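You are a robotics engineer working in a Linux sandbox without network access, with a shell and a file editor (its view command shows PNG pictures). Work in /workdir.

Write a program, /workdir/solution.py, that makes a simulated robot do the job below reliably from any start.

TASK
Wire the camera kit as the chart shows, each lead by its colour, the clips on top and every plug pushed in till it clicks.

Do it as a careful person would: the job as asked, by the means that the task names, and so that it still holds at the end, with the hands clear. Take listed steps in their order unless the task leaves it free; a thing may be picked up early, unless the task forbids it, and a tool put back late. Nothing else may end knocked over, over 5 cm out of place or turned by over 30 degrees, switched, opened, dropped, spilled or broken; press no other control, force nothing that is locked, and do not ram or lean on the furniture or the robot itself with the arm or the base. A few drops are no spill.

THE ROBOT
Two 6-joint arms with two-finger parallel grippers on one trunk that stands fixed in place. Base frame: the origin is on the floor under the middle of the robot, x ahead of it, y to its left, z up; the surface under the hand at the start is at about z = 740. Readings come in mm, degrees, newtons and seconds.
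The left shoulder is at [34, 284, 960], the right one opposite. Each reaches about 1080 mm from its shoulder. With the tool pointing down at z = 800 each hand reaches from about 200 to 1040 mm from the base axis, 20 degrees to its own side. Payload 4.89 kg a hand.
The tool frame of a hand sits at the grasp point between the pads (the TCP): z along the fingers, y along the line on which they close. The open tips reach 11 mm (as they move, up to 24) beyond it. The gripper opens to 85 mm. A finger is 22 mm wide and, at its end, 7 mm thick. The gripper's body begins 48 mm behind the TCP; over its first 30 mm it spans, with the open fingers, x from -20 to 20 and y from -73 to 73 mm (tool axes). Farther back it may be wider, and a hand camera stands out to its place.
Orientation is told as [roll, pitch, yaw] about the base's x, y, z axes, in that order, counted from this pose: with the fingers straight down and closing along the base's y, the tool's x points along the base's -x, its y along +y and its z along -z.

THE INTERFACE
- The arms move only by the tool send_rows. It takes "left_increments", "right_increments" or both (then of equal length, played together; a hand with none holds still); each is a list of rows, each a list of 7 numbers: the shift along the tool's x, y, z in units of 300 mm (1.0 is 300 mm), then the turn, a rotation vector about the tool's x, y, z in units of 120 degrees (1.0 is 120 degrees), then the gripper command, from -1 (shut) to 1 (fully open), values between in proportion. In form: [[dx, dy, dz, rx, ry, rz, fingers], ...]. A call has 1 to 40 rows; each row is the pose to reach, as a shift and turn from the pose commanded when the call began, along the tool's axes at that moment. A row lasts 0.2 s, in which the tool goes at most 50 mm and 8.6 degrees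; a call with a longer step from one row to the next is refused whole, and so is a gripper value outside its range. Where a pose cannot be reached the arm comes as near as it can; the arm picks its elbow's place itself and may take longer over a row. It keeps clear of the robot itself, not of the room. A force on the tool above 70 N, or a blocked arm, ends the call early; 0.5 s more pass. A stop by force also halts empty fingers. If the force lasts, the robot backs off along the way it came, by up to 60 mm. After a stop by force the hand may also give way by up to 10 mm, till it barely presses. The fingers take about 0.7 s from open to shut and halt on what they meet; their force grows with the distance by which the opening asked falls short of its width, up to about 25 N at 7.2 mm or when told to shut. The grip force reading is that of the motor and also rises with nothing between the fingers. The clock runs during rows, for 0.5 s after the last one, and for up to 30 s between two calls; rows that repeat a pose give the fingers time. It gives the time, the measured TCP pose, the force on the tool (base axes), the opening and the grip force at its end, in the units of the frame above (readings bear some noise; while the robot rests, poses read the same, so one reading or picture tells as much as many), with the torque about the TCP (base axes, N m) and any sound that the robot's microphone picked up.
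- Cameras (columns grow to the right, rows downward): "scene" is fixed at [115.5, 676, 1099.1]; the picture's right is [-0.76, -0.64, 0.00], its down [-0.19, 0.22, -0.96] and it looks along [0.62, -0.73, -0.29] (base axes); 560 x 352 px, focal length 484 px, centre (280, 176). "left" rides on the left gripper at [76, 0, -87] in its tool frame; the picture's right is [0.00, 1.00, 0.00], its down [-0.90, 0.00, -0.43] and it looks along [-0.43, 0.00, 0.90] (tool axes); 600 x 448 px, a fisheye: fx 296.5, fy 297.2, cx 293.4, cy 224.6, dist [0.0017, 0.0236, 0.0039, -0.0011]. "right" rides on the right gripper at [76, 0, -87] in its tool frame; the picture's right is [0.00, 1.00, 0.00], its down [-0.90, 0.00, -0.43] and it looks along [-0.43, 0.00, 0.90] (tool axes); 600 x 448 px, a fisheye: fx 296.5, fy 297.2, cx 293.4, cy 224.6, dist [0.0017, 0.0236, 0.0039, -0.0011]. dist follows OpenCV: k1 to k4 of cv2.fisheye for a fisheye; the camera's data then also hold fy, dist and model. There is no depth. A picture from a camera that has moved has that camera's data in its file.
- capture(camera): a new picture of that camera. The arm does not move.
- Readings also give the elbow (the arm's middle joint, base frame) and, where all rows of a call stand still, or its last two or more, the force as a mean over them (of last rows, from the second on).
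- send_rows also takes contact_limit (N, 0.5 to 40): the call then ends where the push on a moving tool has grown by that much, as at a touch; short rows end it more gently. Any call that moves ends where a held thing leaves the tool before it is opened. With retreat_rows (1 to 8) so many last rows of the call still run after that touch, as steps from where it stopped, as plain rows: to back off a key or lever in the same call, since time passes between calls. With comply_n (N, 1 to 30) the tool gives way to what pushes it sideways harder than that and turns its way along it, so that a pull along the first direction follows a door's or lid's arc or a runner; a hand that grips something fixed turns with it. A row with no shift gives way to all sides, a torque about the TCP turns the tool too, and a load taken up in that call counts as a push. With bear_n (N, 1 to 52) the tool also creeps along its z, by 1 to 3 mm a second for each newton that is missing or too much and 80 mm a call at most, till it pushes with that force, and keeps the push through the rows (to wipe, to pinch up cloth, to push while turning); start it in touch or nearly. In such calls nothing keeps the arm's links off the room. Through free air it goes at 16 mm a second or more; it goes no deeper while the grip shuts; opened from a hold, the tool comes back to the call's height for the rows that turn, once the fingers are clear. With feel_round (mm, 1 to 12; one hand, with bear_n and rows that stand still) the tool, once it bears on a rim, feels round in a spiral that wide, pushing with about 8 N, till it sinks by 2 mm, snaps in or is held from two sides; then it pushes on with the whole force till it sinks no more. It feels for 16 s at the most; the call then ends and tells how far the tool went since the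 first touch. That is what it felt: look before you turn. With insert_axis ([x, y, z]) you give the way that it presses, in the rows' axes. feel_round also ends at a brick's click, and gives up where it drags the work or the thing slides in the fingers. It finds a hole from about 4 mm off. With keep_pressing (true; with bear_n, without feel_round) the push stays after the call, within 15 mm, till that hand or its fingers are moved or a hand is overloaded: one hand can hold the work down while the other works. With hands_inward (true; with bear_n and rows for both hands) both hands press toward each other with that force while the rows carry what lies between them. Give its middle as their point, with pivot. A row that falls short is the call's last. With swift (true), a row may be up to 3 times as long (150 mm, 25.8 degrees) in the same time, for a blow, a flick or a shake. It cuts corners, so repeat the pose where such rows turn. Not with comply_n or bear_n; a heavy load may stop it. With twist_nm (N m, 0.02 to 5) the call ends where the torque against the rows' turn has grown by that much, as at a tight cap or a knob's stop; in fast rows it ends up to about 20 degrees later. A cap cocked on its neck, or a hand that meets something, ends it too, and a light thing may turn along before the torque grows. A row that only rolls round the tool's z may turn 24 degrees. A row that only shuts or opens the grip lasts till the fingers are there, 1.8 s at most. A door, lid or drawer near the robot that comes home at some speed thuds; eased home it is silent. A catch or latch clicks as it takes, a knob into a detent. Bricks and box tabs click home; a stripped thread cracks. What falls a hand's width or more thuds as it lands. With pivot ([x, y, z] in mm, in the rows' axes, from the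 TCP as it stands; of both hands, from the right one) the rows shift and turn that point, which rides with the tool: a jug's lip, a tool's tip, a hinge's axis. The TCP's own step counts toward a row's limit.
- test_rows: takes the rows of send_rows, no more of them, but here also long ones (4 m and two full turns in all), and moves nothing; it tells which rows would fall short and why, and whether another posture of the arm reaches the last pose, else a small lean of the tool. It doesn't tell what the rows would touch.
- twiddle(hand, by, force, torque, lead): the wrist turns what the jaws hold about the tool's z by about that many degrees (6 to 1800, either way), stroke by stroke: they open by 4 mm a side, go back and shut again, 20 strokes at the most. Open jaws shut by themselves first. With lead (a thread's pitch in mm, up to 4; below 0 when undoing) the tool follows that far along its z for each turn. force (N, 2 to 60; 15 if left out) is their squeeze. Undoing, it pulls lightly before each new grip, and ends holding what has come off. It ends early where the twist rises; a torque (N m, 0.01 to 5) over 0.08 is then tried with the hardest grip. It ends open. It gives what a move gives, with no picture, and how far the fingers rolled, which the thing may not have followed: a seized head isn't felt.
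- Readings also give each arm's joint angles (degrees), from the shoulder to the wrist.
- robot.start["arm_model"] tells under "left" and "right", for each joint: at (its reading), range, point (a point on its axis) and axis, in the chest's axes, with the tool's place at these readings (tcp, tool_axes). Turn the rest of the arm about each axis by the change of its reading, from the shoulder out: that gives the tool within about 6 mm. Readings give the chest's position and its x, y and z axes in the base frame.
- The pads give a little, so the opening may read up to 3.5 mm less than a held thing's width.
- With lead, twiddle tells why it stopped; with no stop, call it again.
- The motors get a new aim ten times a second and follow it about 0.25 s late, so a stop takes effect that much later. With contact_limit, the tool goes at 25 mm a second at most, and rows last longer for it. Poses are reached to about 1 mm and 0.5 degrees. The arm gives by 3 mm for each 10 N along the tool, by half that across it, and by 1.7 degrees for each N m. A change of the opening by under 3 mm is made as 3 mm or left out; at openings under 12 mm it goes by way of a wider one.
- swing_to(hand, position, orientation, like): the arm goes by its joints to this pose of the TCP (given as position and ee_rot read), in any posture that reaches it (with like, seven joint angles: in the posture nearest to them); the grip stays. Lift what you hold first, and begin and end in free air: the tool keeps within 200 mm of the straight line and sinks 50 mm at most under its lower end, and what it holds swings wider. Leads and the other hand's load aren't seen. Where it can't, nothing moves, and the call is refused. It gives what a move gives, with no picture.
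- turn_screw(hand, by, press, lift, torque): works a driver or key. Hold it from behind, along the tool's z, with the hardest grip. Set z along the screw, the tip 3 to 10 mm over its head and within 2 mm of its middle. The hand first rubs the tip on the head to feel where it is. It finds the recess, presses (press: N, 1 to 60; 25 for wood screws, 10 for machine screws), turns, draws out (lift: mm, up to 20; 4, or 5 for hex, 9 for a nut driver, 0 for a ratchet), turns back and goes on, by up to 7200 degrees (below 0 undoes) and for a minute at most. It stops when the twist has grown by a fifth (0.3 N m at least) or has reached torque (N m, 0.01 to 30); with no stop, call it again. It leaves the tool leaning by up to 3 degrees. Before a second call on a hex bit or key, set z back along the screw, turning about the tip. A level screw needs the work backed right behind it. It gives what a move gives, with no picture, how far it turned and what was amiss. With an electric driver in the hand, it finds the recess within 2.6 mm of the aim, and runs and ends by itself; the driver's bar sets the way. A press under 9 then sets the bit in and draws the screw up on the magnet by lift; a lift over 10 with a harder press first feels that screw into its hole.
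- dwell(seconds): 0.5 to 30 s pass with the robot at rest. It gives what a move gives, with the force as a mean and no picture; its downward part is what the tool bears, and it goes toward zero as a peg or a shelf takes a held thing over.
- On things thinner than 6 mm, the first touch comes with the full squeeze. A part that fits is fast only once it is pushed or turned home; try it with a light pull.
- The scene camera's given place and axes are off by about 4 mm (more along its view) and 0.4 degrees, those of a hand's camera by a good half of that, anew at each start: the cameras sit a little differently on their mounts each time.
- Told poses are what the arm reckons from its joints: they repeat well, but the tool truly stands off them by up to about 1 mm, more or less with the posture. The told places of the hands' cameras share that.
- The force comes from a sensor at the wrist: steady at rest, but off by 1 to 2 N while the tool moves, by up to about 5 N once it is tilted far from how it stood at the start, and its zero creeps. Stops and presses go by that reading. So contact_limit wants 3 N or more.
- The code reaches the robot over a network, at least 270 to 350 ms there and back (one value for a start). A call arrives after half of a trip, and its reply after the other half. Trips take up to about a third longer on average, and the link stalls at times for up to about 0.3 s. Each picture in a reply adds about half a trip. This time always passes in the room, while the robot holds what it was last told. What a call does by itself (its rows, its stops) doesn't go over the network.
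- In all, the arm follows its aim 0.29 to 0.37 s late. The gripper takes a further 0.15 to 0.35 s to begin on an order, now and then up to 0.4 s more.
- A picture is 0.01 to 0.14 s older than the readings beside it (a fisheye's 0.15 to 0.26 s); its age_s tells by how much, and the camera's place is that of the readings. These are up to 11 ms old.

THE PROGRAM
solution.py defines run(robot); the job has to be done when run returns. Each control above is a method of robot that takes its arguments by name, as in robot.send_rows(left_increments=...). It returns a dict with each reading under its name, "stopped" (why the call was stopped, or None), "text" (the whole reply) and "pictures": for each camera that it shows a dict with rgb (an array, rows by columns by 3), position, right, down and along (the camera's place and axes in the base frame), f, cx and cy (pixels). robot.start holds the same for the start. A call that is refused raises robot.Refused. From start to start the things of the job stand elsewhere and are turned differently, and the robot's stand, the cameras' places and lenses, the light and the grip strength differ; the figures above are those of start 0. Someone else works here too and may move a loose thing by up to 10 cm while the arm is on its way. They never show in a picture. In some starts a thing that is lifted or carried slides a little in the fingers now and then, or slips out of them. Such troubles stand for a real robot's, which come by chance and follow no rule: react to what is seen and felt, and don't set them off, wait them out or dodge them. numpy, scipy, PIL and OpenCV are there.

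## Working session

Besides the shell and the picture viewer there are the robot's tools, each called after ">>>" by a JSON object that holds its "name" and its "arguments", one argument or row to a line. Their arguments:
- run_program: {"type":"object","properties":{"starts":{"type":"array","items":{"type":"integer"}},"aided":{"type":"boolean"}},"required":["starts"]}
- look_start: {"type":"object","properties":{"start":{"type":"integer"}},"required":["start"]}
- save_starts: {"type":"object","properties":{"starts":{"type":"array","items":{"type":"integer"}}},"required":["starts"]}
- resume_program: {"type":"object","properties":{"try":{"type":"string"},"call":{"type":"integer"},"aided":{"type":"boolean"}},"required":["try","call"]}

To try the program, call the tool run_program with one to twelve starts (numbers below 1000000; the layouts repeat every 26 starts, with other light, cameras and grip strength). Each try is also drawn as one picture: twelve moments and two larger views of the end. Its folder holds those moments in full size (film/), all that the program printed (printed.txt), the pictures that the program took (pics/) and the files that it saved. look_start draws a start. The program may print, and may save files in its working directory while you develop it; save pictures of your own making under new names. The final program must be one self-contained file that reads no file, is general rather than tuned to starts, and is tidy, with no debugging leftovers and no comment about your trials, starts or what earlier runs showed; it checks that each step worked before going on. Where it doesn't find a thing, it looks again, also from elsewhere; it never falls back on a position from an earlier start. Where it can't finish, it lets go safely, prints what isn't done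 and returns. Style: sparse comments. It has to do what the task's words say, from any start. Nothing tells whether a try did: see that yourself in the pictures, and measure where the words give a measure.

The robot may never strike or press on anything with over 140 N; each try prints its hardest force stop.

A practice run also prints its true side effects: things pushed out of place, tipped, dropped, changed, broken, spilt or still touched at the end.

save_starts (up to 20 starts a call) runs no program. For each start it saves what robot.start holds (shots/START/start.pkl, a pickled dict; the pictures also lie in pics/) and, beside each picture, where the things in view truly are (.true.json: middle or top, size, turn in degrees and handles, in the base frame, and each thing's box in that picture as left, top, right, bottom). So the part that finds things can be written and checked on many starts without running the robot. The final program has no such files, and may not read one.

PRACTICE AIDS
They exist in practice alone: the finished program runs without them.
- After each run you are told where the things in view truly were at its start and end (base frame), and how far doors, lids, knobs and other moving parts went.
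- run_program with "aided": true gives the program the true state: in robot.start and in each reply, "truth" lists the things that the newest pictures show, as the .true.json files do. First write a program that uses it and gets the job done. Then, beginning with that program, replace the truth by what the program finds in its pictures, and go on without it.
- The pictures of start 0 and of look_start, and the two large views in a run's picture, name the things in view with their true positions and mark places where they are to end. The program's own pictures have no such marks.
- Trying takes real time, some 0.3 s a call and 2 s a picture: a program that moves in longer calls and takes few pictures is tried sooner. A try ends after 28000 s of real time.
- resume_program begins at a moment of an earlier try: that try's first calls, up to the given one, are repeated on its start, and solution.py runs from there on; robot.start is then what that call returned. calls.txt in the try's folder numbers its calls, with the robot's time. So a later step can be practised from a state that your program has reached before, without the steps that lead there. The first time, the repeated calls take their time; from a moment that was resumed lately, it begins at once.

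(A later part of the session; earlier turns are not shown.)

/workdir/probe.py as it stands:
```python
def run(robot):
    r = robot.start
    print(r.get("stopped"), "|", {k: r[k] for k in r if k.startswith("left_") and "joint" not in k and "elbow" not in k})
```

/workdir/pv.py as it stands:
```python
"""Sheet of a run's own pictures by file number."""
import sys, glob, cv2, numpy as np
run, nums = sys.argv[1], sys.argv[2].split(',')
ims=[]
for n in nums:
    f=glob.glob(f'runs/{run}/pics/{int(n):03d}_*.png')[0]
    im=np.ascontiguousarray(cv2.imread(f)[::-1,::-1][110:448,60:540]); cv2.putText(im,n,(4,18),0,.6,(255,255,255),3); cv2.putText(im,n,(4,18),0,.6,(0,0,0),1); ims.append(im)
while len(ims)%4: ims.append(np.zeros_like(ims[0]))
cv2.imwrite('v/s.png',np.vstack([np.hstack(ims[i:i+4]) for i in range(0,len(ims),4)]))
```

```bash
cd /workdir && sed -n 1010,1476p solution.py
```

```text
                return seen()
        return (seen() + [guess])[:wanted] if len(known) == 1 else []

    def close_look(self, plug, socket):
        """The plug as seen from right above it; None if it is no longer there."""
        for _ in range(3):
            self.hover(self.hold_on(plug, socket) or self.viewpoint(plug.at, unwound(plug, socket)))
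            near = [p for p in self.loose[plug.colour] if p.fresh and p.range < 300 and apart(p.at, plug.at) < 60]
            if not near:
                return None
            last, plug = plug, min(near, key=lambda p: apart(p.at, plug.at))
            if apart(plug.at, last.at) < 20 and abs(wrap(plug.yaw - last.yaw)) < 30:
                break
        return plug

    # Choosing

    def paired(self, plugs):
        """A lead's loose plugs in the order of its sockets, so that the cable needn't cross itself."""
        if len(plugs) < 2:
            return plugs
        turns = [np.diff(self.trace(plug)[1]).sum() if plug.score else 0 for plug in plugs]
        agreed = min(turns) < -90 and max(turns) > 90
        leftward = turns[0] if agreed else self.kit.local(plugs[0].at)[1] - self.kit.local(plugs[1].at)[1]
        return plugs if leftward >= 0 else plugs[::-1]

    def course(self, plugs):
        """Points along a cable from the first of its two loose plugs to the second."""
        first, second = (self.trace(plug)[0] for plug in plugs)
        count = min(len(first), max(40, 79 - len(second)))
        return np.vstack([first[:count], second[:79 - count][::-1]])

    def hook(self, colour, plugs, other, entries):
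        """How badly a lead will be hooked through another one's loop if that is laid first; entries counts those over its cable."""
        loop = self.kit.loop(other)
        outline = np.vstack([loop, *(self.kit.socket(name) for name in CHART[other][::-1])])[:, :2].astype(np.float32)
        left, right = (SOCKETS[name] for name in CHART[other])
        in_the_end = {name: float(right < SOCKETS[name] < left) for name in CHART[colour]}
        inside = in_the_end | {name: ramp(cv2.pointPolygonTest(outline, plug.at[:2].tolist(), True), -20, 20)
                               for name, plug in zip(self.open_sockets(colour), plugs)}
        under, needed = np.diff(list(inside.values()))[0] - entries, np.diff(list(in_the_end.values()))[0]
        gap = apart(loop, self.kit.loop(colour)[:, None]).min()
        return abs(under - np.clip(under, min(0, needed), max(0, needed))) * (1.2 + gap / 70)

    def next_lead(self):
        """The first of the order in which the leads get least in each other's way."""
        left = [colour for colour in CHART if self.open_sockets(colour)]
        loose = {colour: self.paired(self.loose[colour]) for colour in left}
        courses = {colour: self.course(plugs) for colour, plugs in loose.items() if len(plugs) == 2}
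        if_later, if_earlier = {}, {}
        for other in CHART:
            loop, obstacles = self.kit.loop(other), self.surface.obstacles([other])
            for colour in set(left) - {other}:
                plugs = loose[colour]
                clutter = [self.surface.clutter(obstacles, p.at, p.yaw, 14, 28) for p in plugs]
                if_later[other, colour] = sum(0.6 if barred > 12 else 0.25 * (cables > 15) for barred, cables in clutter)
                crossings = list(self.surface.crossings(courses[other], courses[colour])) if {other, colour} <= set(courses) else []
                if_later[other, colour] += max([(1 - on_top) * (1.8 - 0.6 * ramp(min(apart(place, p.at) for p in plugs), 70, 140))
                                                for place, on_top, _ in crossings], default=0)
                gaps = np.array([apart(loop, p.at).min() for p in plugs])
                hemmed_in = np.array([self.kit.local(p.at)[0] > -90 for p in plugs])
                if_earlier[other, colour] = np.sum(0.5 * ramp(gaps, 45, 18) * (1 + hemmed_in) + 0.15 * ramp(gaps, 120, 20))
                if_earlier[other, colour] += self.hook(colour, plugs, other, sum(on_top * sense for _, on_top, sense in crossings))

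        def trouble(order):
            total = 0.25 * max(0, self.setbacks[order[0]] - 2) - 1.5 * bool(self.seated(order[0])) - 0.5 * (order[0] == self.lead)
            for i, colour in enumerate(order):
                total += (1 - 0.03 * i) * sum((if_earlier if other in order[:i] else if_later)[other, colour] for other in all_but(colour))
            return total

        return min(permutations(left), key=trouble)[0]

    def next_end(self, colour, plugs):
        """The plug to do first, and its socket."""
        plugs, sockets = self.paired(plugs), self.open_sockets(colour)
        if len(plugs) < 2:
            return plugs[0], sockets[0]

        def trouble(first):
            """How hard a plug is to take, and how much the other one is crossed or dragged if it goes first."""
            socket, other = self.kit.socket(sockets[first], 36), plugs[1 - first].at
            beside = (self.kit.local(socket)[1] - self.kit.local(other)[1]) * (1 - 2 * first)
            hold = self.hold_on(plugs[first], sockets[first])
            upset = 0.03 * max(0, 70 - beside) + 0.007 * max(0, apart(socket, other) - 250)
            return (0.5 * hold.raised if hold else 1.5) + upset + self.chance.uniform(0, 0.3 * self.setbacks[colour])

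        first = min((0, 1), key=trouble)
        return plugs[first], sockets[first]

    def tolerance(self, colour):
        """The clutter put up with at a hold; it grows while a lead makes no headway."""
        return 12 + 10 * max(0, self.setbacks[colour] - 3)

    def hold_on(self, plug, socket):
        """The best hold to take a plug to its socket with; None if it can't be taken as it lies."""
        if not plug.score or any(apart(plug.at, missed) < 8 for missed in self.misses):
            return None
        shape, yaw = shape_of(plug.colour), unwound(plug, socket)
        obstacles = self.in_the_way(plug)
        options = [(np.inf, None)]
        for back in (0, 3, 6):
            spot, width = plug.at - back * heading(yaw)[0], 2 * shape.half_width
            barred, cables = self.surface.clutter(obstacles, spot, yaw, width, shape.tip + back, plug.range < 300)
            for hand, lean in product(self.hands, LEANS):
                hold = Hold(hand, spot, yaw, lean, width, cables > 10, barred)
                if barred < self.tolerance(plug.colour) and not self.collides(*hold.stop(), self.plugged):
                    effort = self.effort(hand, hold.stop(), (self.kit.socket(socket, 12 + back), self.kit.yaw, lean))
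                    options.append((barred / 10 + min(cables, 20) / 15 + back / 8 - lean / 8 + effort, hold))
        return min(options, key=lambda option: option[0])[1]

    def place_costs(self, plug, socket, yaw):
        """Places round a plug, and how badly it would lie at each with that yaw."""
        places = plug.at + lattice(*[np.arange(-240, 241, 6)] * 2, [0]).reshape(-1, 3)
        places = places[self.kit.on_worktop(places, 25) & (self.kit.local(places)[:, 0] < -58)]
        crowd = self.surface.crowd(self.in_the_way(plug))
        cost = sum(1.5 * self.surface.sample(crowd, places + ahead * heading(yaw)[0]) for ahead in (-10, 15))
        cost += apart(places, self.kit.socket(socket, 60)) / 150 + 2 * ramp(apart(places, plug.at), 30, 15)
        return places, cost + sum(2 * ramp(apart(places, end.at), 90, 35) for end in self.other_ends(plug))

    def spots_along(self, plug):
        """Where a lead may be taken to move a plug: the way back from it, and a hold that heads toward it."""
        colour = plug.colour
        near, far = self.in_the_way(plug), self.surface.obstacles(all_but(colour))
        fixed = [self.trace(end)[0] for other in all_but(colour) for end in self.seated(other)]
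        found = [(back, plug.at - back * heading(plug.yaw)[0], plug.yaw, 2 * shape_of(colour).half_width)
                 for back in (0, 7, 14, -8, -15, -22) if plug.score]
        for end in [plug] + self.other_ends(plug):
            spots, yaws = self.trace(end)
            for i in range(3, len(spots) - 2, 2):
                back, yaw = (20 + 5 * i, yaws[i] + 180) if end is plug else (LEAD - 20 - 5 * i, yaws[i])
                on_cable = self.surface.sample(self.surface.layers[colour], spots[i - 2:i + 3]).mean() > 0.45
                if on_cable and (0 if end is plug else 80) < back < 260:
                    found.append((back, spots[i], yaw, CABLE))
        for back, spot, yaw, width in found:
            on_plug = width > CABLE
            barred, cables = self.surface.clutter(near if back < 80 else far, spot, yaw, width, own=on_plug and plug.range < 300)
            # A cable that lies right under this one is hidden, but would be taken with it.
            hidden = any(apart(spots, spot).min() < 9 for spots in fixed)
            clutter = 2 * barred if on_plug else barred + cables + 100 * hidden
            if clutter < 55 + self.tolerance(colour):
                yield back, Hold(self.hand, spot, yaw, 0.0, width, on_plug and cables > 10, clutter)

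    def plan_shift(self, plug, socket):
        """The best way to bring a plug to a free place: a hold, a slide out from under things, and the hand's goal and turn."""
        upright = np.clip(self.kit.yaw - unwound(plug, socket), -100, 100)
        costs = {turn: self.place_costs(plug, socket, plug.yaw + turn) for turn in (upright, upright / 2, 0.0)}
        options = []
        for (back, hold), turn in product(self.spots_along(plug), costs):
            places, cost = costs[turn]
            moves, lengths = places - plug.at, apart(places, plug.at)
            goals = places + Rotation.from_euler("z", turn, degrees=True).apply(hold.spot - plug.at)
            if back <= 55:
                # The plug follows the hand, but a cable that is pushed back springs out again.
                cost = cost + lengths / (250 if hold.width > CABLE else 120) + 1.2 * ramp(-moves @ heading(plug.yaw)[0], 0, 120)
                cost += abs(upright - turn) / 60
            elif turn == 0:
                cost = cost + 1 + lengths / 120 + 20 * (moves @ (hold.spot - plug.at) < 0.8 * lengths * apart(hold.spot, plug.at))
            else:
                continue
            cost += abs(back) / 80 + 0.4 * hold.raised + max(0, hold.clutter - 12) / 15
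            cost += sum(1.5 * (apart(hold.spot, missed) < 12) for missed in self.misses)
            cost += sum(2 * ramp(apart(hold.spot, snag), 40, 20) for snag in self.snags[plug.colour])
            cost += sum(20 * (apart(goals, end.at) > LEAD - back - 80) for end in self.seated(plug.colour))
            cost += self.chance.uniform(0, 0.2 * self.setbacks[plug.colour])
            options += [(cost[i], back, hold, goals[i], turn) for i in np.argsort(cost)[:60:12] if cost[i] < 20]
        for _, back, hold, goal, turn in sorted(options, key=lambda option: option[0]):
            yaws = sorted((wrap(hold.yaw), wrap(hold.yaw + 180)), key=lambda yaw: abs(yaw + turn / 2))
            for yaw, lean in product(yaws, (0, LEANS[1])):
                stops = (at_height(hold.spot, standing(lean)), yaw, lean), (at_height(goal, standing(lean)), yaw + turn, lean)
                hand = min(self.hands, key=lambda hand: self.effort(hand, *stops))
                if self.effort(hand, *stops) < np.inf and not any(self.collides(*stop, self.plugged) for stop in stops):
                    return replace(hold, hand=hand, yaw=yaw, lean=lean), -np.clip(2 * back, 0, 45) * heading(hold.yaw)[0], goal, turn
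        return None

    # Handling

    def take(self, hold, highest):
        """Sets the fingertips down at a hold and shuts them if they get low enough; whether they hold a thing of the right width."""
        hand, (low, yaw, lean) = self.hand, hold.stop()
        hand.opening = opening_for(hold.width)
        hand.move((at_height(low, HOVER - 25), yaw, lean), (low + 20 * UP, yaw, lean), step=28)
        touched = not hand.move((low + (CABLE + 0.6 if hold.raised else -5) * UP, yaw, lean), step=4, contact_limit=5)
        height = hand.position[2] - low[2]
        if height < highest:
            if touched:
                hand.move((low + (height + 0.8 * (height < 5)) * UP, yaw, lean))
            hand.grip(0.0)
            if hold.fits(hand.width):
                self.misses.clear()
                return True
        self.misses.append(hold.spot)
        hand.let_go(NARROW)
        return False

    def set_down(self):
        """Lowers what is held to the table, and lets go."""
        hand = self.hand
        hand.point = PINCH
        place, yaw, lean = hand.aim
        if hand.width > 2:
            hand.move((at_height(place, standing(lean) + 0.5), yaw, lean), step=4, contact_limit=4)
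        hand.let_go(NARROW + 4)

    def carry(self, goal, yaw, lean):
        """Takes what is held over the other leads to a goal, lower if its cable is held down; False if it snags or is lost."""
        hand, width, origin = self.hand, self.hand.width, self.hand.aim[0]
        for rise in sorted({np.clip(0.6 * apart(origin, goal) - 48, 0, 90), 0}, reverse=True):
            place, first_yaw, _ = hand.aim
            start, end = self.kit.local(place), self.kit.local(goal)
            leave, arrive = (np.array([min(point[0], -45), point[1], 48]) for point in (start, end))
            arch = [(leave + share * (arrive - leave) + rise * UP, first_yaw + share * (yaw - first_yaw)) for share in (0.1, 0.85)]
            path = [([start[0], start[1], 48], first_yaw), (leave, first_yaw), *arch, (arrive, yaw), (end, yaw)]
            stops = [(self.kit.place(point), angle, lean) for point, angle in path]
            if rise and max(hand.stretch(*stop) for stop in stops[2:4]) > 0.99:
                continue
            arrived = hand.move(*stops, step=25, contact_limit=np.clip(self.setbacks[self.lead], 6.0, 10.0))
            if hand.width < width - 2.5:
                return False
            if arrived:
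                return True
        hand.back_toward(origin, 30)
        return False

    def shift(self, plug, socket):
        """Brings a plug to lie where it can be taken, by a hold on it or on its cable."""
        plan = self.plan_shift(plug, socket)
        if not plan:
            self.setbacks[plug.colour] += 2
            return
        hold, slide, goal, turn = plan
        if hold.width == CABLE or hold.hand is not self.hand:
            self.hover(hold)
        if hold.width == CABLE:
            hold.spot, hold.yaw, sure = self.surface.cable_at(plug.colour, hold.spot, hold.yaw)
            clutter = self.surface.clutter(self.surface.obstacles(all_but(plug.colour)), hold.spot, hold.yaw, CABLE).sum()
            if sure < 0.5 or clutter > hold.clutter + 1.5 * self.tolerance(plug.colour):
                self.misses.append(hold.spot)
                return
        taken = self.take(hold, 14)
        self.disturbed(plug.colour)
        if not taken:
            return
        start, yaw, lean = self.hand.aim
        barred = self.surface.plug_on_the_way(self.surface.obstacles(all_but(plug.colour)), start, slide)
        first, last = (22, 22) if barred else (5, 10)
        if self.hand.move((start + first * UP, yaw, lean), (start + slide + last * UP, yaw, lean), step=10, contact_limit=5):
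            self.carry(at_height(goal, 25), yaw + turn, lean)
        else:
            self.snags[plug.colour].append(start)
            self.hand.back_toward(start, 10)
        plug.at = plug.at + (self.hand.aim[0] - start) * [1, 1, 0]
        self.set_down()

    def ease(self):
        """Takes the push off a plug."""
        ahead = heading(self.kit.yaw)[0]
        if self.hand.force @ ahead < -4:
            self.hand.shift(0.16 * (self.hand.force @ ahead) * ahead)

    def push_in(self, shape, mouth, lean):
        """Feels the held plug's nose into the mouth and pushes it home; True at the click."""
        hand, yaw, since = self.hand, self.kit.yaw, len(self.sounds)
        ahead, left = heading(yaw)

        def depth():
            return (hand.position - mouth) @ ahead

        offsets = (0, 1.1), (0, 3.4), (0, -1.3), (0, 5.6), (0, -3.6), (2.5, 1.1), (-2.5, 1.1)
        for attempt, (sideways, upward) in enumerate(offsets):
            aim = target = mouth + sideways * left + upward * UP
            for before in (10, 5) if attempt else (6,):
                hand.move((aim - before * ahead, yaw, lean), step=10)
                error = hand.aim[0] - hand.position
                aim = target + error - (error @ ahead) * ahead
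            hand.move((aim - 3 * ahead, yaw, lean), (aim + 8 * ahead, yaw, lean), step=2, contact_limit=10)
            if depth() < 0.27 * (shape.tip - shape.front):
                continue
            for tilt in (0, -3.5, 3.5, -6):
                if tilt:
                    hand.move((aim + (depth() - 0.5) * ahead, yaw, lean + tilt))
                hand.move((aim + 21 * ahead, yaw, lean + tilt), step=2, contact_limit=24)
                if self.clicked(since):
                    self.ease()
                    return True
                if depth() < 6 or hand.width < 10:
                    break
            if depth() >= 6:
                break
        hand.shift(-(depth() + 20) * ahead, step=4)
        return False

    def line_up(self, plug, socket, origin, axes):
        """Finds the held plug and the socket in a picture: the mouth and the lean that levels the plug, or None if they don't fit.

        origin and axes tell how the plug is expected to sit in the tool frame.
        """
        hand, kit, shape = self.hand, self.kit, shape_of(plug.colour)
        ahead, left = heading(kit.yaw)
        mouth, lean = kit.socket(socket), hand.aim[2]
        for _ in range(3):
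            view = hand.look()
            view.classify(kit.hidden(self.plugged))
            seen, seen_axes, dip, match = fit_held(view, shape, view.tcp + view.tool @ origin, axes @ view.tool.T)
            nose = seen + shape.tip * seen_axes[0]
            mouth, contrast = find_socket(view, kit, socket, mouth)
            plug.rolled = shape.keyed and not (shape.lies_flat(hand.width) and clip_on_top(view, seen, seen_axes))
            if plug.rolled or match < 0.5 or contrast < 0.4 or colour_held(view, seen, seen_axes) != plug.colour:
                return None
            # A finger may hide the edge of a mouth that lies to one side.
            if abs((mouth - nose) @ left) < 1.2 + 2 * (contrast > 0.93):
                break
            hand.move((mouth - 20 * ahead, kit.yaw, lean))
        hand.point = view.tool.T @ (nose - view.tcp)
        level = lean - dip * ramp(abs(dip), 0.5, 2)
        home = mouth + (shape.tip - shape.front) * ahead + orientation(kit.yaw, level) @ (PINCH - hand.point), kit.yaw, level
        return (mouth, level) if -9 < dip < 16 and hand.stretch(*home) < 1.01 and not self.collides(*home, []) else None

    def take_aside(self, colour, socket):
        """Takes the held plug from its socket to a free place."""
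        self.hand.point = PINCH
        place, yaw, lean = self.hand.aim
        places, cost = self.place_costs(Plug(colour, place, yaw), socket, yaw)
        self.carry(at_height(places[np.argmin(cost + 20 * (self.kit.local(places)[:, 0] > -75))], 25), yaw, lean)

    def lay_out(self, plug, socket):
        """Takes the held plug straight away from the lead's other end; bends in a cable roll its plug over, and this undoes them."""
        hand = self.hand
        hand.point = PINCH
        other = (self.other_ends(plug) + [plug])[0].at
        crowd = self.surface.crowd(self.in_the_way(plug))
        options = []
        for slack, angle in product(range(80, 240, 30), range(100, 171, 10)):
            yaw = self.kit.yaw + angle * outward(plug.colour, socket)
            stop = at_height(other + (LEAD - slack) * heading(yaw)[0], 25), yaw, hand.aim[2]
            cost = 1.5 * self.surface.sample(crowd, stop[0][None])[0] + slack / 50 + abs(angle - 140) / 60
            cost += 2 * ramp(apart(stop[0], plug.at), 90, 30) + self.chance.uniform(0, 0.2 * self.setbacks[plug.colour])
            options.append((cost + 20 * (not self.kit.on_worktop(stop[0], 25) or hand.stretch(*stop) > 1), stop))
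        self.carry(*min(options, key=lambda option: option[0])[1])

    def connect(self, plug, socket, hold):
        """Takes a plug and plugs it in; one that doesn't go in is laid down again."""
        colour, shape, hand = plug.colour, shape_of(plug.colour), hold.hand
        if hand is not self.hand:
            self.hover(hold)
        taken = self.take(hold, 0.55 * hold.width)
        self.disturbed(colour)
        if not taken:
            return False
        self.loose[colour] = [other for other in self.loose[colour] if apart(other.at, plug.at) > 10]
        tcp, tool = hand.measured
        origin, axes = tool.T @ (at_height(plug.at, shape.half_height) - tcp) * [1, 0, 1], orientation(0, hold.lean)
        hand.point = origin + shape.tip * axes[0]
        plug.rolled = shape.keyed and not shape.lies_flat(hand.width)
        if not plug.rolled and self.carry(self.kit.socket(socket, 20), self.kit.yaw, hold.lean):
            aim = self.line_up(plug, socket, origin, axes)
            if aim and self.push_in(shape, *aim):
                self.plugged[socket] = hand, aim[0]
                self.snags[colour].clear()
                hand.let_go(NARROW)
                return True
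            if not plug.rolled:
                self.take_aside(colour, socket)
        if plug.rolled:
            self.lay_out(plug, socket)
        self.set_down()
        self.loose[colour].append(Plug(colour, at_height(hand.aim[0], shape.half_height), hand.aim[1]))
        return False

    def step(self, colour):
        """Plugs in one end of a lead, or else brings a plug to lie better; whether a plug went in."""
        plugs = self.locate(colour)
        if not plugs:
            return False
        glimpsed, socket = self.next_end(colour, plugs)
        plug = self.close_look(glimpsed, socket) if glimpsed.score else glimpsed
        if plug is None:
            if self.setbacks[colour] % 2:
                self.shift(Plug(colour, glimpsed.at, glimpsed.yaw), socket)
            return False
        for name in self.open_sockets(colour):
            if self.kit.encloses(name, plug):
                self.plugged[name] = self.hand, self.kit.socket(name)
                self.loose[colour].remove(plug)
                self.press(name)
                return name in self.plugged
        hold = self.hold_on(plug, socket)
        if hold:
            return self.connect(plug, socket, hold)
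        self.shift(plug, socket)
        return False

    # Checking

    def sees_plug(self, socket):
        """Whether the hand, right above a socket, sees the lead's boot there."""
        view = self.hand.look()
        view.classify(self.kit.hidden(self.plugged))
        colour = next(colour for colour, sockets in CHART.items() if socket in sockets)
        boot = self.plugged[socket][1] + lattice(np.arange(-42, -27, 2), np.arange(-6, 7)) @ np.array(heading(self.kit.yaw))
        return view.sample(view.unmasked[colour], boot + 3 * UP).max(1).mean() > 0.75

    def press(self, socket):
        """Takes a seated plug once more and pushes it home; the socket counts as open again if there is none."""
        (hand, mouth), yaw = self.plugged[socket], self.kit.yaw
        ahead, left = heading(yaw)
        lean = min(LEANS, key=lambda lean: self.effort(hand, (mouth - 15 * ahead, yaw, lean)) - lean)
        self.use(hand)
        hand.travel(at_height(mouth - 25 * ahead, HOVER - 25), yaw, lean)
        tight = any(0 < abs(SOCKETS[socket] - other) < 32 for other in SOCKETS.values())
        hand.opening = NARROW if tight else 30.0
        for before, sideways in ((25, 0), (19, 3), (19, -3)):
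            place = mouth - before * ahead + 2.5 * tight * UP
            hand.move((place + sideways * left + 20 * UP, yaw, lean), step=12)
            hand.move((place + sideways * left, yaw, lean), step=4, contact_limit=4)
            if hand.position[2] < place[2] + 3.5:
                if sideways:
                    hand.shift(-sideways * left)
                hand.grip(0.0)
                there = hand.width > 11
                if there:
                    hand.shift(16 * ahead, step=2, contact_limit=22)
                    self.ease()
                break
        else:
            hand.move((mouth - 25 * ahead + 30 * UP, yaw, lean), step=12)
            there = self.sees_plug(socket)
        hand.let_go(NARROW)
        if not there:
            del self.plugged[socket]

    def check(self):
        """Pushes every plug home again, since a tug on a lead draws its plugs out without a sound."""
        self.sounds.clear()
        for socket in sorted(self.plugged, key=lambda name: (self.plugged[name][0] is not self.hand, SOCKETS[name])):
            self.press(socket)

    def work(self):
        if not self.survey():
            print("the devices weren't found")
            return
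        for _ in range(60):
            if len(self.plugged) < len(SOCKETS) and not self.heard("pop"):
                self.lead = self.next_lead()
                done = self.step(self.lead)
                self.setbacks[self.lead] = 0 if done else self.setbacks[self.lead] + 1
            else:
                self.check()
                if len(self.plugged) == len(SOCKETS) and not self.heard("pop"):
                    return

    def finish(self):
        if self.hand and self.hand.opening == 0:
            self.set_down()
        for hand in self.hands:
            self.park(hand)


def run(robot):
    job = Job(robot)
    for stage in (job.work, job.finish):
        try:
            stage()
        except robot.Refused as refusal:
            print("a move was refused:", refusal)
    missing = [name for name in SOCKETS if name not in job.plugged]
    if missing:
        print("not done: no plug in", ", ".join(missing))
```

```bash
cd /workdir && python pv.py 041_start301 79,92,105,125,146,156,159,171,173,192,194,196,199,212,214,232,235,252,254,256,258,271,292,294 && echo ok; ls runs/041_start301/film
```

```text
ok
00_0s.png
01_33s.png
02_74s.png
03_105s.png
04_141s.png
05_183s.png
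06_253s.png
07_318s.png
08_394s.png
09_496s.png
10_651s.png
11_778s.png
```

View /workdir/v/s.png

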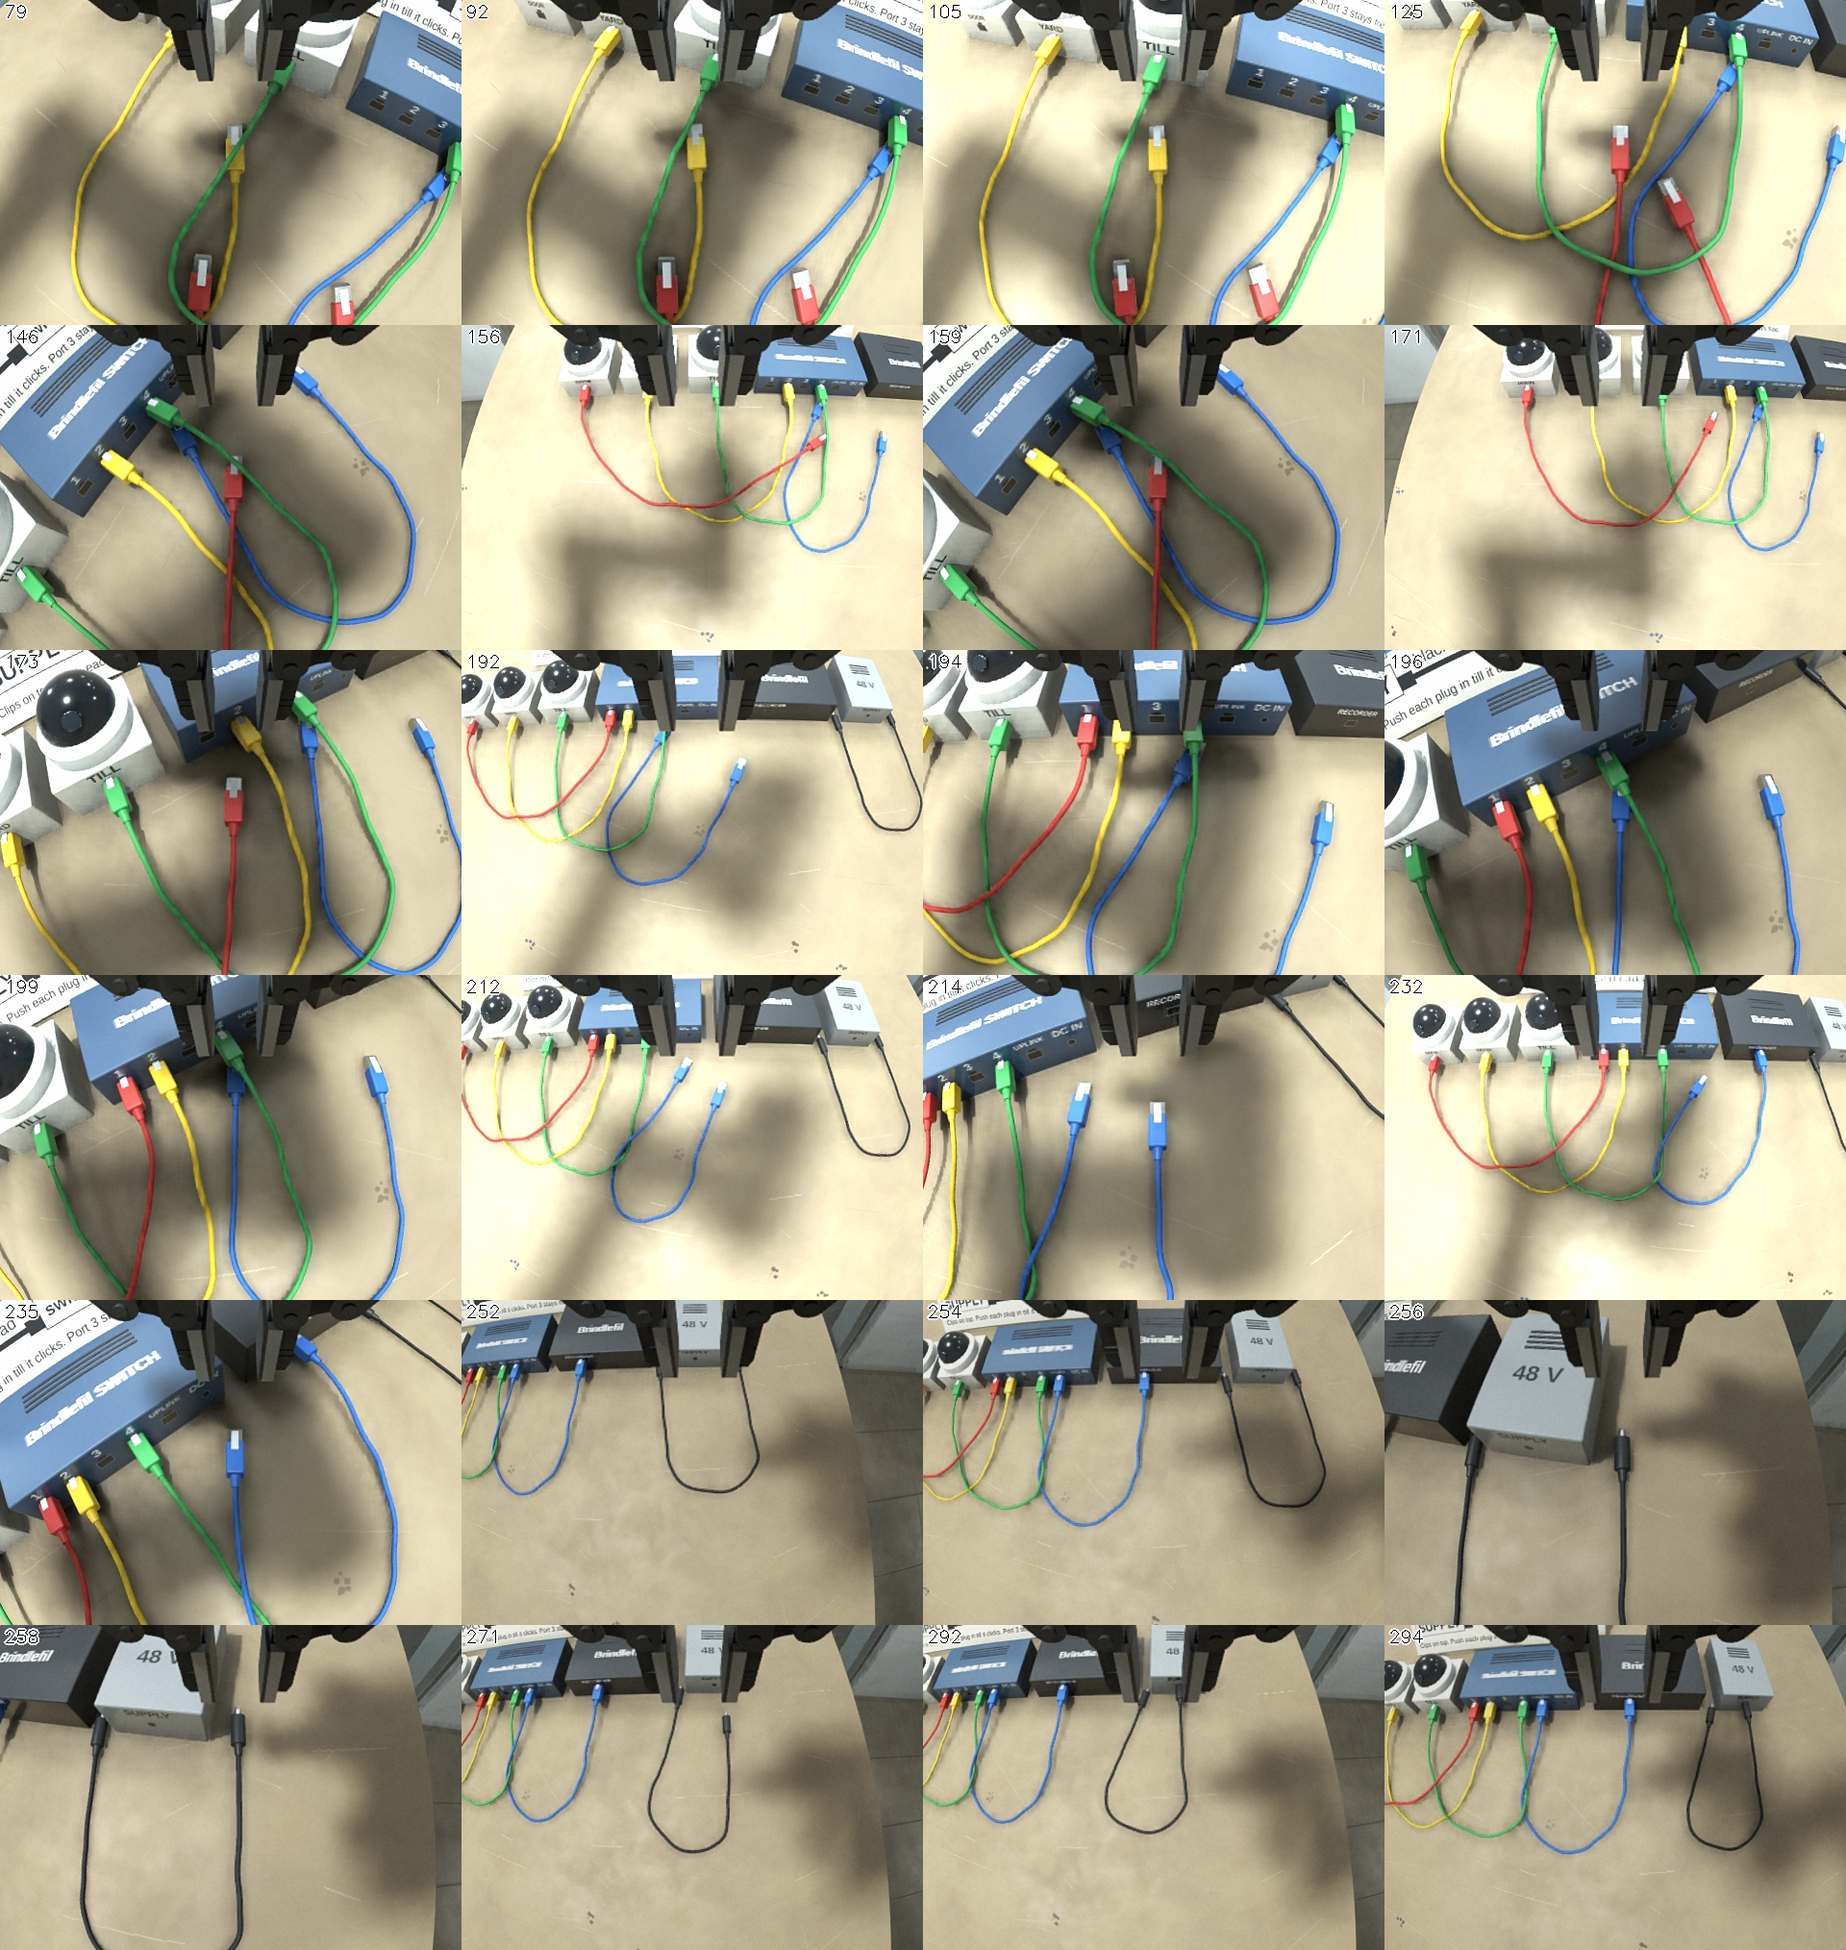

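```bash
cd /workdir && cp probe.py solution.py && for d in runs/041_*; do python - "$d" <<'E'
import sys
L=[l.split() for l in open(sys.argv[1]+'/calls.txt')]
t=[float(l[1]) for l in L]; k=[l[3] for l in L]
last=max(i for i in range(len(L)) if k[i]=='capture')
print(sys.argv[1], last+1, [round(t[i]-t[i-1],1) for i in range(last+1,last+10)])
E
done
```

```text
runs/041_start234 193 [1.7, 2.8, 2.6, 1.5, 1.3, 1.4, 1.2, 1.7, 2.0]
runs/041_start236 173 [1.8, 2.6, 2.3, 1.1, 2.5, 1.4, 1.3, 1.9, 1.7]
runs/041_start240 199 [1.7, 2.8, 2.7, 2.0, 1.3, 1.3, 2.3, 1.7, 2.1]
runs/041_start242 219 [2.1, 2.6, 2.4, 1.4, 2.0, 1.4, 1.6, 1.4, 1.8]
runs/041_start247 227 [1.9, 2.7, 2.4, 1.3, 2.0, 1.4, 1.5, 1.4, 1.9]
runs/041_start249 199 [1.9, 2.6, 2.3, 1.2, 2.0, 1.4, 1.4, 2.2, 1.8]
runs/041_start250 265 [1.9, 2.6, 2.5, 1.2, 2.5, 1.3, 1.7, 2.1, 1.8]
runs/041_start257 221 [1.9, 2.8, 2.6, 1.4, 1.3, 1.4, 2.3, 1.8, 1.9]
runs/041_start258 194 [1.8, 2.7, 2.6, 1.6, 1.3, 1.4, 2.3, 1.8, 2.2]
runs/041_start259 217 [1.8, 2.6, 2.5, 1.1, 1.5, 1.3, 1.3, 3.2, 2.5]
runs/041_start275 235 [1.9, 2.7, 2.9, 1.3, 2.1, 1.4, 1.5, 2.4, 1.8]
runs/041_start301 278 [1.8, 2.9, 2.7, 1.6, 1.4, 1.3, 2.5, 1.8, 1.9]
```

>>> {"name": "resume_program", "arguments": {
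  "try": "041_start301",
  "call": 123
}}

```text
start 301: the program ran to its end; ended at 288 s after 0 calls; force stops 1, the hardest at 70 N; side effects: ck red lead b is still touched; picture: runs/042_start301/film.png
truly, at the start (base frame, mm): red lead middle [534.0, 100.0, 744.0]; red plug middle [624.0, 220.0, 747.0], turned -57.0 degrees; red plug middle [668.0, 105.0, 747.0], turned -60.0 degrees; yellow lead middle [577.0, 261.0, 743.0]; yellow plug middle [662.0, 367.0, 746.0], turned -70.0 degrees; yellow plug middle [728.0, 254.0, 746.0], turned -66.0 degrees; green lead middle [598.0, 110.0, 745.0]; green plug middle [742.0, 132.0, 746.0], turned -102.0 degrees; green plug middle [701.0, 18.0, 747.0], turned -106.0 degrees; blue lead middle [654.0, 66.0, 743.0]; blue plug middle [798.0, 61.0, 746.0], turned -119.0 degrees; blue plug middle [734.0, -51.0, 746.0], turned -114.0 degrees; black lead middle [708.0, -314.0, 743.0]; black plug middle [825.0, -234.0, 746.0], turned -83.0 degrees; black plug middle [841.0, -361.0, 746.0], turned -83.0 degrees
truly, at the end (base frame, mm): red lead middle [693.0, 288.0, 749.0]; red plug middle [818.0, 440.0, 766.0], turned -90.0 degrees; red plug middle [738.0, 75.0, 746.0], turned -149.0 degrees; yellow lead middle [698.0, 227.0, 749.0]; yellow plug middle [819.0, 335.0, 766.0], turned -90.0 degrees; yellow plug middle [819.0, 116.0, 766.0], turned -90.0 degrees; green lead middle [693.0, 149.0, 753.0]; green plug middle [819.0, 230.0, 766.0], turned -90.0 degrees; green plug middle [818.0, 58.0, 766.0], turned -90.0 degrees; blue lead middle [654.0, 66.0, 743.0]; blue plug middle [798.0, 61.0, 746.0], turned -120.0 degrees; blue plug middle [734.0, -51.0, 746.0], turned -114.0 degrees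; black lead middle [708.0, -314.0, 743.0]; black plug middle [825.0, -234.0, 746.0], turned -83.0 degrees; black plug middle [841.0, -361.0, 746.0], turned -83.0 degrees; wiring chart middle [1075.0, 145.0, 873.0], turned -91.0 degrees
stopped in row 1 (left hand): the force on the tool passed its limit at 70 N (the readings are from after the stop); the commanded pose is now the measured one | {'left_position': [734.5, 79.3, 776.9], 'left_ee_rot': [0.2, 0.3, -59.9], 'left_force': [-1.0, 0.8, 3.3], 'left_mean force': [0.04, 0.5, 7.09], 'left_wrist_torque': [-0.07, 0.07, 0.01], 'left_gripper_width': 0.0, 'left_gripper_force': 32.7}
```

>>> {"name": "resume_program", "arguments": {
  "try": "041_start301",
  "call": 122
}}

```text
start 301: the program ran to its end; ended at 286 s after 0 calls; force stops 0; side effects: ck red lead b is still touched; ck green lead is still touched; picture: runs/043_start301/film.png
truly, at the start (base frame, mm): red lead middle [534.0, 100.0, 744.0]; red plug middle [624.0, 220.0, 747.0], turned -57.0 degrees; red plug middle [668.0, 105.0, 747.0], turned -60.0 degrees; yellow lead middle [577.0, 261.0, 743.0]; yellow plug middle [662.0, 367.0, 746.0], turned -70.0 degrees; yellow plug middle [728.0, 254.0, 746.0], turned -66.0 degrees; green lead middle [598.0, 110.0, 745.0]; green plug middle [742.0, 132.0, 746.0], turned -102.0 degrees; green plug middle [701.0, 18.0, 747.0], turned -106.0 degrees; blue lead middle [654.0, 66.0, 743.0]; blue plug middle [798.0, 61.0, 746.0], turned -119.0 degrees; blue plug middle [734.0, -51.0, 746.0], turned -114.0 degrees; black lead middle [708.0, -314.0, 743.0]; black plug middle [825.0, -234.0, 746.0], turned -83.0 degrees; black plug middle [841.0, -361.0, 746.0], turned -83.0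 degrees
truly, at the end (base frame, mm): red lead middle [693.0, 289.0, 749.0]; red plug middle [818.0, 440.0, 766.0], turned -90.0 degrees; red plug middle [740.0, 76.0, 748.0], turned -145.0 degrees; yellow lead middle [698.0, 227.0, 749.0]; yellow plug middle [819.0, 335.0, 766.0], turned -90.0 degrees; yellow plug middle [819.0, 116.0, 766.0], turned -90.0 degrees; green lead middle [694.0, 150.0, 751.0]; green plug middle [819.0, 230.0, 766.0], turned -90.0 degrees; green plug middle [818.0, 58.0, 766.0], turned -90.0 degrees; blue lead middle [654.0, 66.0, 743.0]; blue plug middle [798.0, 61.0, 746.0], turned -120.0 degrees; blue plug middle [734.0, -51.0, 746.0], turned -114.0 degrees; black lead middle [708.0, -314.0, 743.0]; black plug middle [825.0, -234.0, 746.0], turned -83.0 degrees; black plug middle [841.0, -361.0, 746.0], turned -83.0 degrees; wiring chart middle [1075.0, 145.0, 873.0], turned -91.0 degrees
None | {'left_position': [735.0, 79.3, 775.7], 'left_ee_rot': [0.3, 0.2, -59.9], 'left_force': [2.0, -0.1, 1.2], 'left_wrist_torque': [-0.06, 0.0, 0.02], 'left_gripper_width': 20.0, 'left_gripper_force': 0.7}
```

>>> {"name": "resume_program", "arguments": {
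  "try": "041_start301",
  "call": 121
}}

```text
start 301: the program ran to its end; ended at 285 s after 0 calls; force stops 0; side effects: ck red lead b is still touched; ck green lead is still touched; picture: runs/044_start301/film.png
truly, at the start (base frame, mm): red lead middle [534.0, 100.0, 744.0]; red plug middle [624.0, 220.0, 747.0], turned -57.0 degrees; red plug middle [668.0, 105.0, 747.0], turned -60.0 degrees; yellow lead middle [577.0, 261.0, 743.0]; yellow plug middle [662.0, 367.0, 746.0], turned -70.0 degrees; yellow plug middle [728.0, 254.0, 746.0], turned -66.0 degrees; green lead middle [598.0, 110.0, 745.0]; green plug middle [742.0, 132.0, 746.0], turned -102.0 degrees; green plug middle [701.0, 18.0, 747.0], turned -106.0 degrees; blue lead middle [654.0, 66.0, 743.0]; blue plug middle [798.0, 61.0, 746.0], turned -119.0 degrees; blue plug middle [734.0, -51.0, 746.0], turned -114.0 degrees; black lead middle [708.0, -314.0, 743.0]; black plug middle [825.0, -234.0, 746.0], turned -83.0 degrees; black plug middle [841.0, -361.0, 746.0], turned -83.0 degrees
truly, at the end (base frame, mm): red lead middle [693.0, 289.0, 749.0]; red plug middle [818.0, 440.0, 766.0], turned -90.0 degrees; red plug middle [741.0, 76.0, 748.0], turned -145.0 degrees; yellow lead middle [698.0, 227.0, 749.0]; yellow plug middle [819.0, 335.0, 766.0], turned -90.0 degrees; yellow plug middle [819.0, 116.0, 766.0], turned -90.0 degrees; green lead middle [694.0, 150.0, 751.0]; green plug middle [819.0, 230.0, 766.0], turned -90.0 degrees; green plug middle [818.0, 58.0, 766.0], turned -90.0 degrees; blue lead middle [654.0, 66.0, 743.0]; blue plug middle [798.0, 61.0, 746.0], turned -120.0 degrees; blue plug middle [734.0, -51.0, 746.0], turned -114.0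 degrees; black lead middle [708.0, -314.0, 743.0]; black plug middle [825.0, -234.0, 746.0], turned -83.0 degrees; black plug middle [841.0, -361.0, 746.0], turned -83.0 degrees; wiring chart middle [1075.0, 145.0, 873.0], turned -91.0 degrees
stopped in row 4 (left hand): the force on the tool changed by as much as was asked; the commanded pose now lies on the row's line, as far along as the tool got | {'left_position': [735.8, 78.9, 775.0], 'left_ee_rot': [0.1, -0.4, -59.4], 'left_force': [2.0, -0.4, 0.9], 'left_wrist_torque': [-0.07, 0.01, 0.05], 'left_gripper_width': 20.0, 'left_gripper_force': 0.9}
```

```bash
cd /workdir && cp old/final_v12.py solution.py && grep -n "dbg" src/*.py | cut -c1-210 | head -40; cat src/z_log.py | head -120; grep -h -i "take" runs/034*/printed.txt | head -20
```

```text
src/b_cam.py:78:        self.open = self.free.copy()  # dbg
src/e_surface.py:88:            self.share = share  # dbg
src/f_hand.py:166:                    print("  hooked", self.force, round(height))  # dbg
src/g_job.py:240:        print("order", min(permutations(left), key=trouble), {k[0][:3] + ">" + k[1][:3]: round(float(v), 1) for k, v in if_later.items() if v > 0}, "E", {k[0][:3] + ">" + k[1][:3]: round(float(
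src/g_job.py:255:            print("   ", sockets[first], self.kit.local(plugs[first].at)[:2].round(), round(plugs[first].yaw), round(plugs[first].score, 2), hold and bool(hold.raised), "upset", round(upset, 2)
src/g_job.py:343:                    print("  pull plan", plug.colour, self.kit.local(hold.spot)[:2].round(), round(yaw), (goal - hold.spot)[:2].round(), "back", back, "turn", round(turn), "raised", hold.raised
src/g_job.py:360:            print("  take", round(height, 1), hand.width)  # dbg
src/g_job.py:364:        print("  no hold", round(height, 1), hand.width)  # dbg
src/g_job.py:395:            print("  snag", round(rise), hand.force, self.kit.local(hand.position).round())  # dbg
src/g_job.py:403:            print("  no pull")  # dbg
src/g_job.py:412:            print("  cable", self.kit.local(hold.spot)[:2].round(), round(hold.yaw), round(sure, 2), round(clutter))  # dbg
src/g_job.py:423:        print("  slide", round(np.linalg.norm(slide)), "barred", barred)  # dbg
src/g_job.py:427:            print("  pull stopped", self.hand.force)  # dbg
src/g_job.py:455:            print("  in", sideways, upward, round(depth(), 1), hand.force, self.sounds[since:])  # dbg
src/g_job.py:462:                print("  home", tilt, self.kit.local(hand.position - mouth + self.kit.origin).round(1), hand.force, self.sounds[since:])  # dbg
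src/g_job.py:487:            print("  nose moved", (view.tool.T @ (nose - view.tcp) - hand.point).round(1), "dip", round(dip, 1), "match", round(match, 2), "socket", (mouth - kit.socket(socket)).round(1), round
src/g_job.py:520:        print("  lay out", self.kit.local(min(options, key=lambda option: option[0])[1][0]).round(), round(min(options, key=lambda option: option[0])[1][1]), round(min(o[0] for o in options), 1
src/g_job.py:546:        else:  # dbg
src/g_job.py:547:            print("  carry failed", hand.force, hand.width, hand.reply["stopped"])  # dbg
src/g_job.py:557:        print(colour, self.setbacks[colour], [(self.kit.local(p.at)[:2].round().tolist(), round(p.yaw), round(float(p.score), 2)) for p in plugs])  # dbg
src/g_job.py:563:            print("  gone")  # dbg
src/g_job.py:569:                print("  is in", name)  # dbg
src/g_job.py:575:        print("  close", socket, self.kit.local(plug.at)[:2].round(1), round(plug.yaw), round(plug.score, 2), self.surface.clutter(self.in_the_way(plug), plug.at, plug.yaw, 14, 28, True).round(
src/g_job.py:589:        print("  sees", view.sample(view.unmasked[colour], boot + 3 * UP).max(1).mean())  # dbg
src/g_job.py:617:        print("press", socket, hand.width, self.kit.local(hand.position - mouth + self.kit.origin).round(1), there, self.sounds)  # dbg


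_run = run
def run(robot):
    import pickle, time, traceback
    log = []
    def strip(r):
        r = dict(r)
        if r.get("pictures"):
            r["pictures"] = {k: {a: b for a, b in p.items() if a != "rgb"} for k, p in r["pictures"].items()}
        return r
    class Spy:
        start = robot.start
        Refused = robot.Refused
        def __getattr__(self, name):
            def call(**kw):
                t = time.time()
                if log and log[-1][2].get('t', 0) > 1200:
                    raise SystemExit('debug cap')
                r = getattr(robot, name)(**kw)
                log.append((name, kw, strip(r), time.time() - t))
                return r
            return call
    import builtins
    def say(*a):
        with open("say.txt", "a") as f:
            builtins.print(f"[{len(log)}]", *a, file=f)
        if "not done" in str(a[0]) or a[0] == "real":
            builtins.print(*a)
    globals()["print"] = say
    t0 = time.time()
    try:
        _run(Spy())
    except SystemExit:
        say('not done: debug cap')
    finally:
        pickle.dump((strip(robot.start), log), open("log.pkl", "wb"))
        say("real", round(time.time() - t0), "in calls", round(sum(x[3] for x in log)), "pictures", sum(x[0] == "capture" for x in log), round(sum(x[3] for x in log if x[0] == "capture")))
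```

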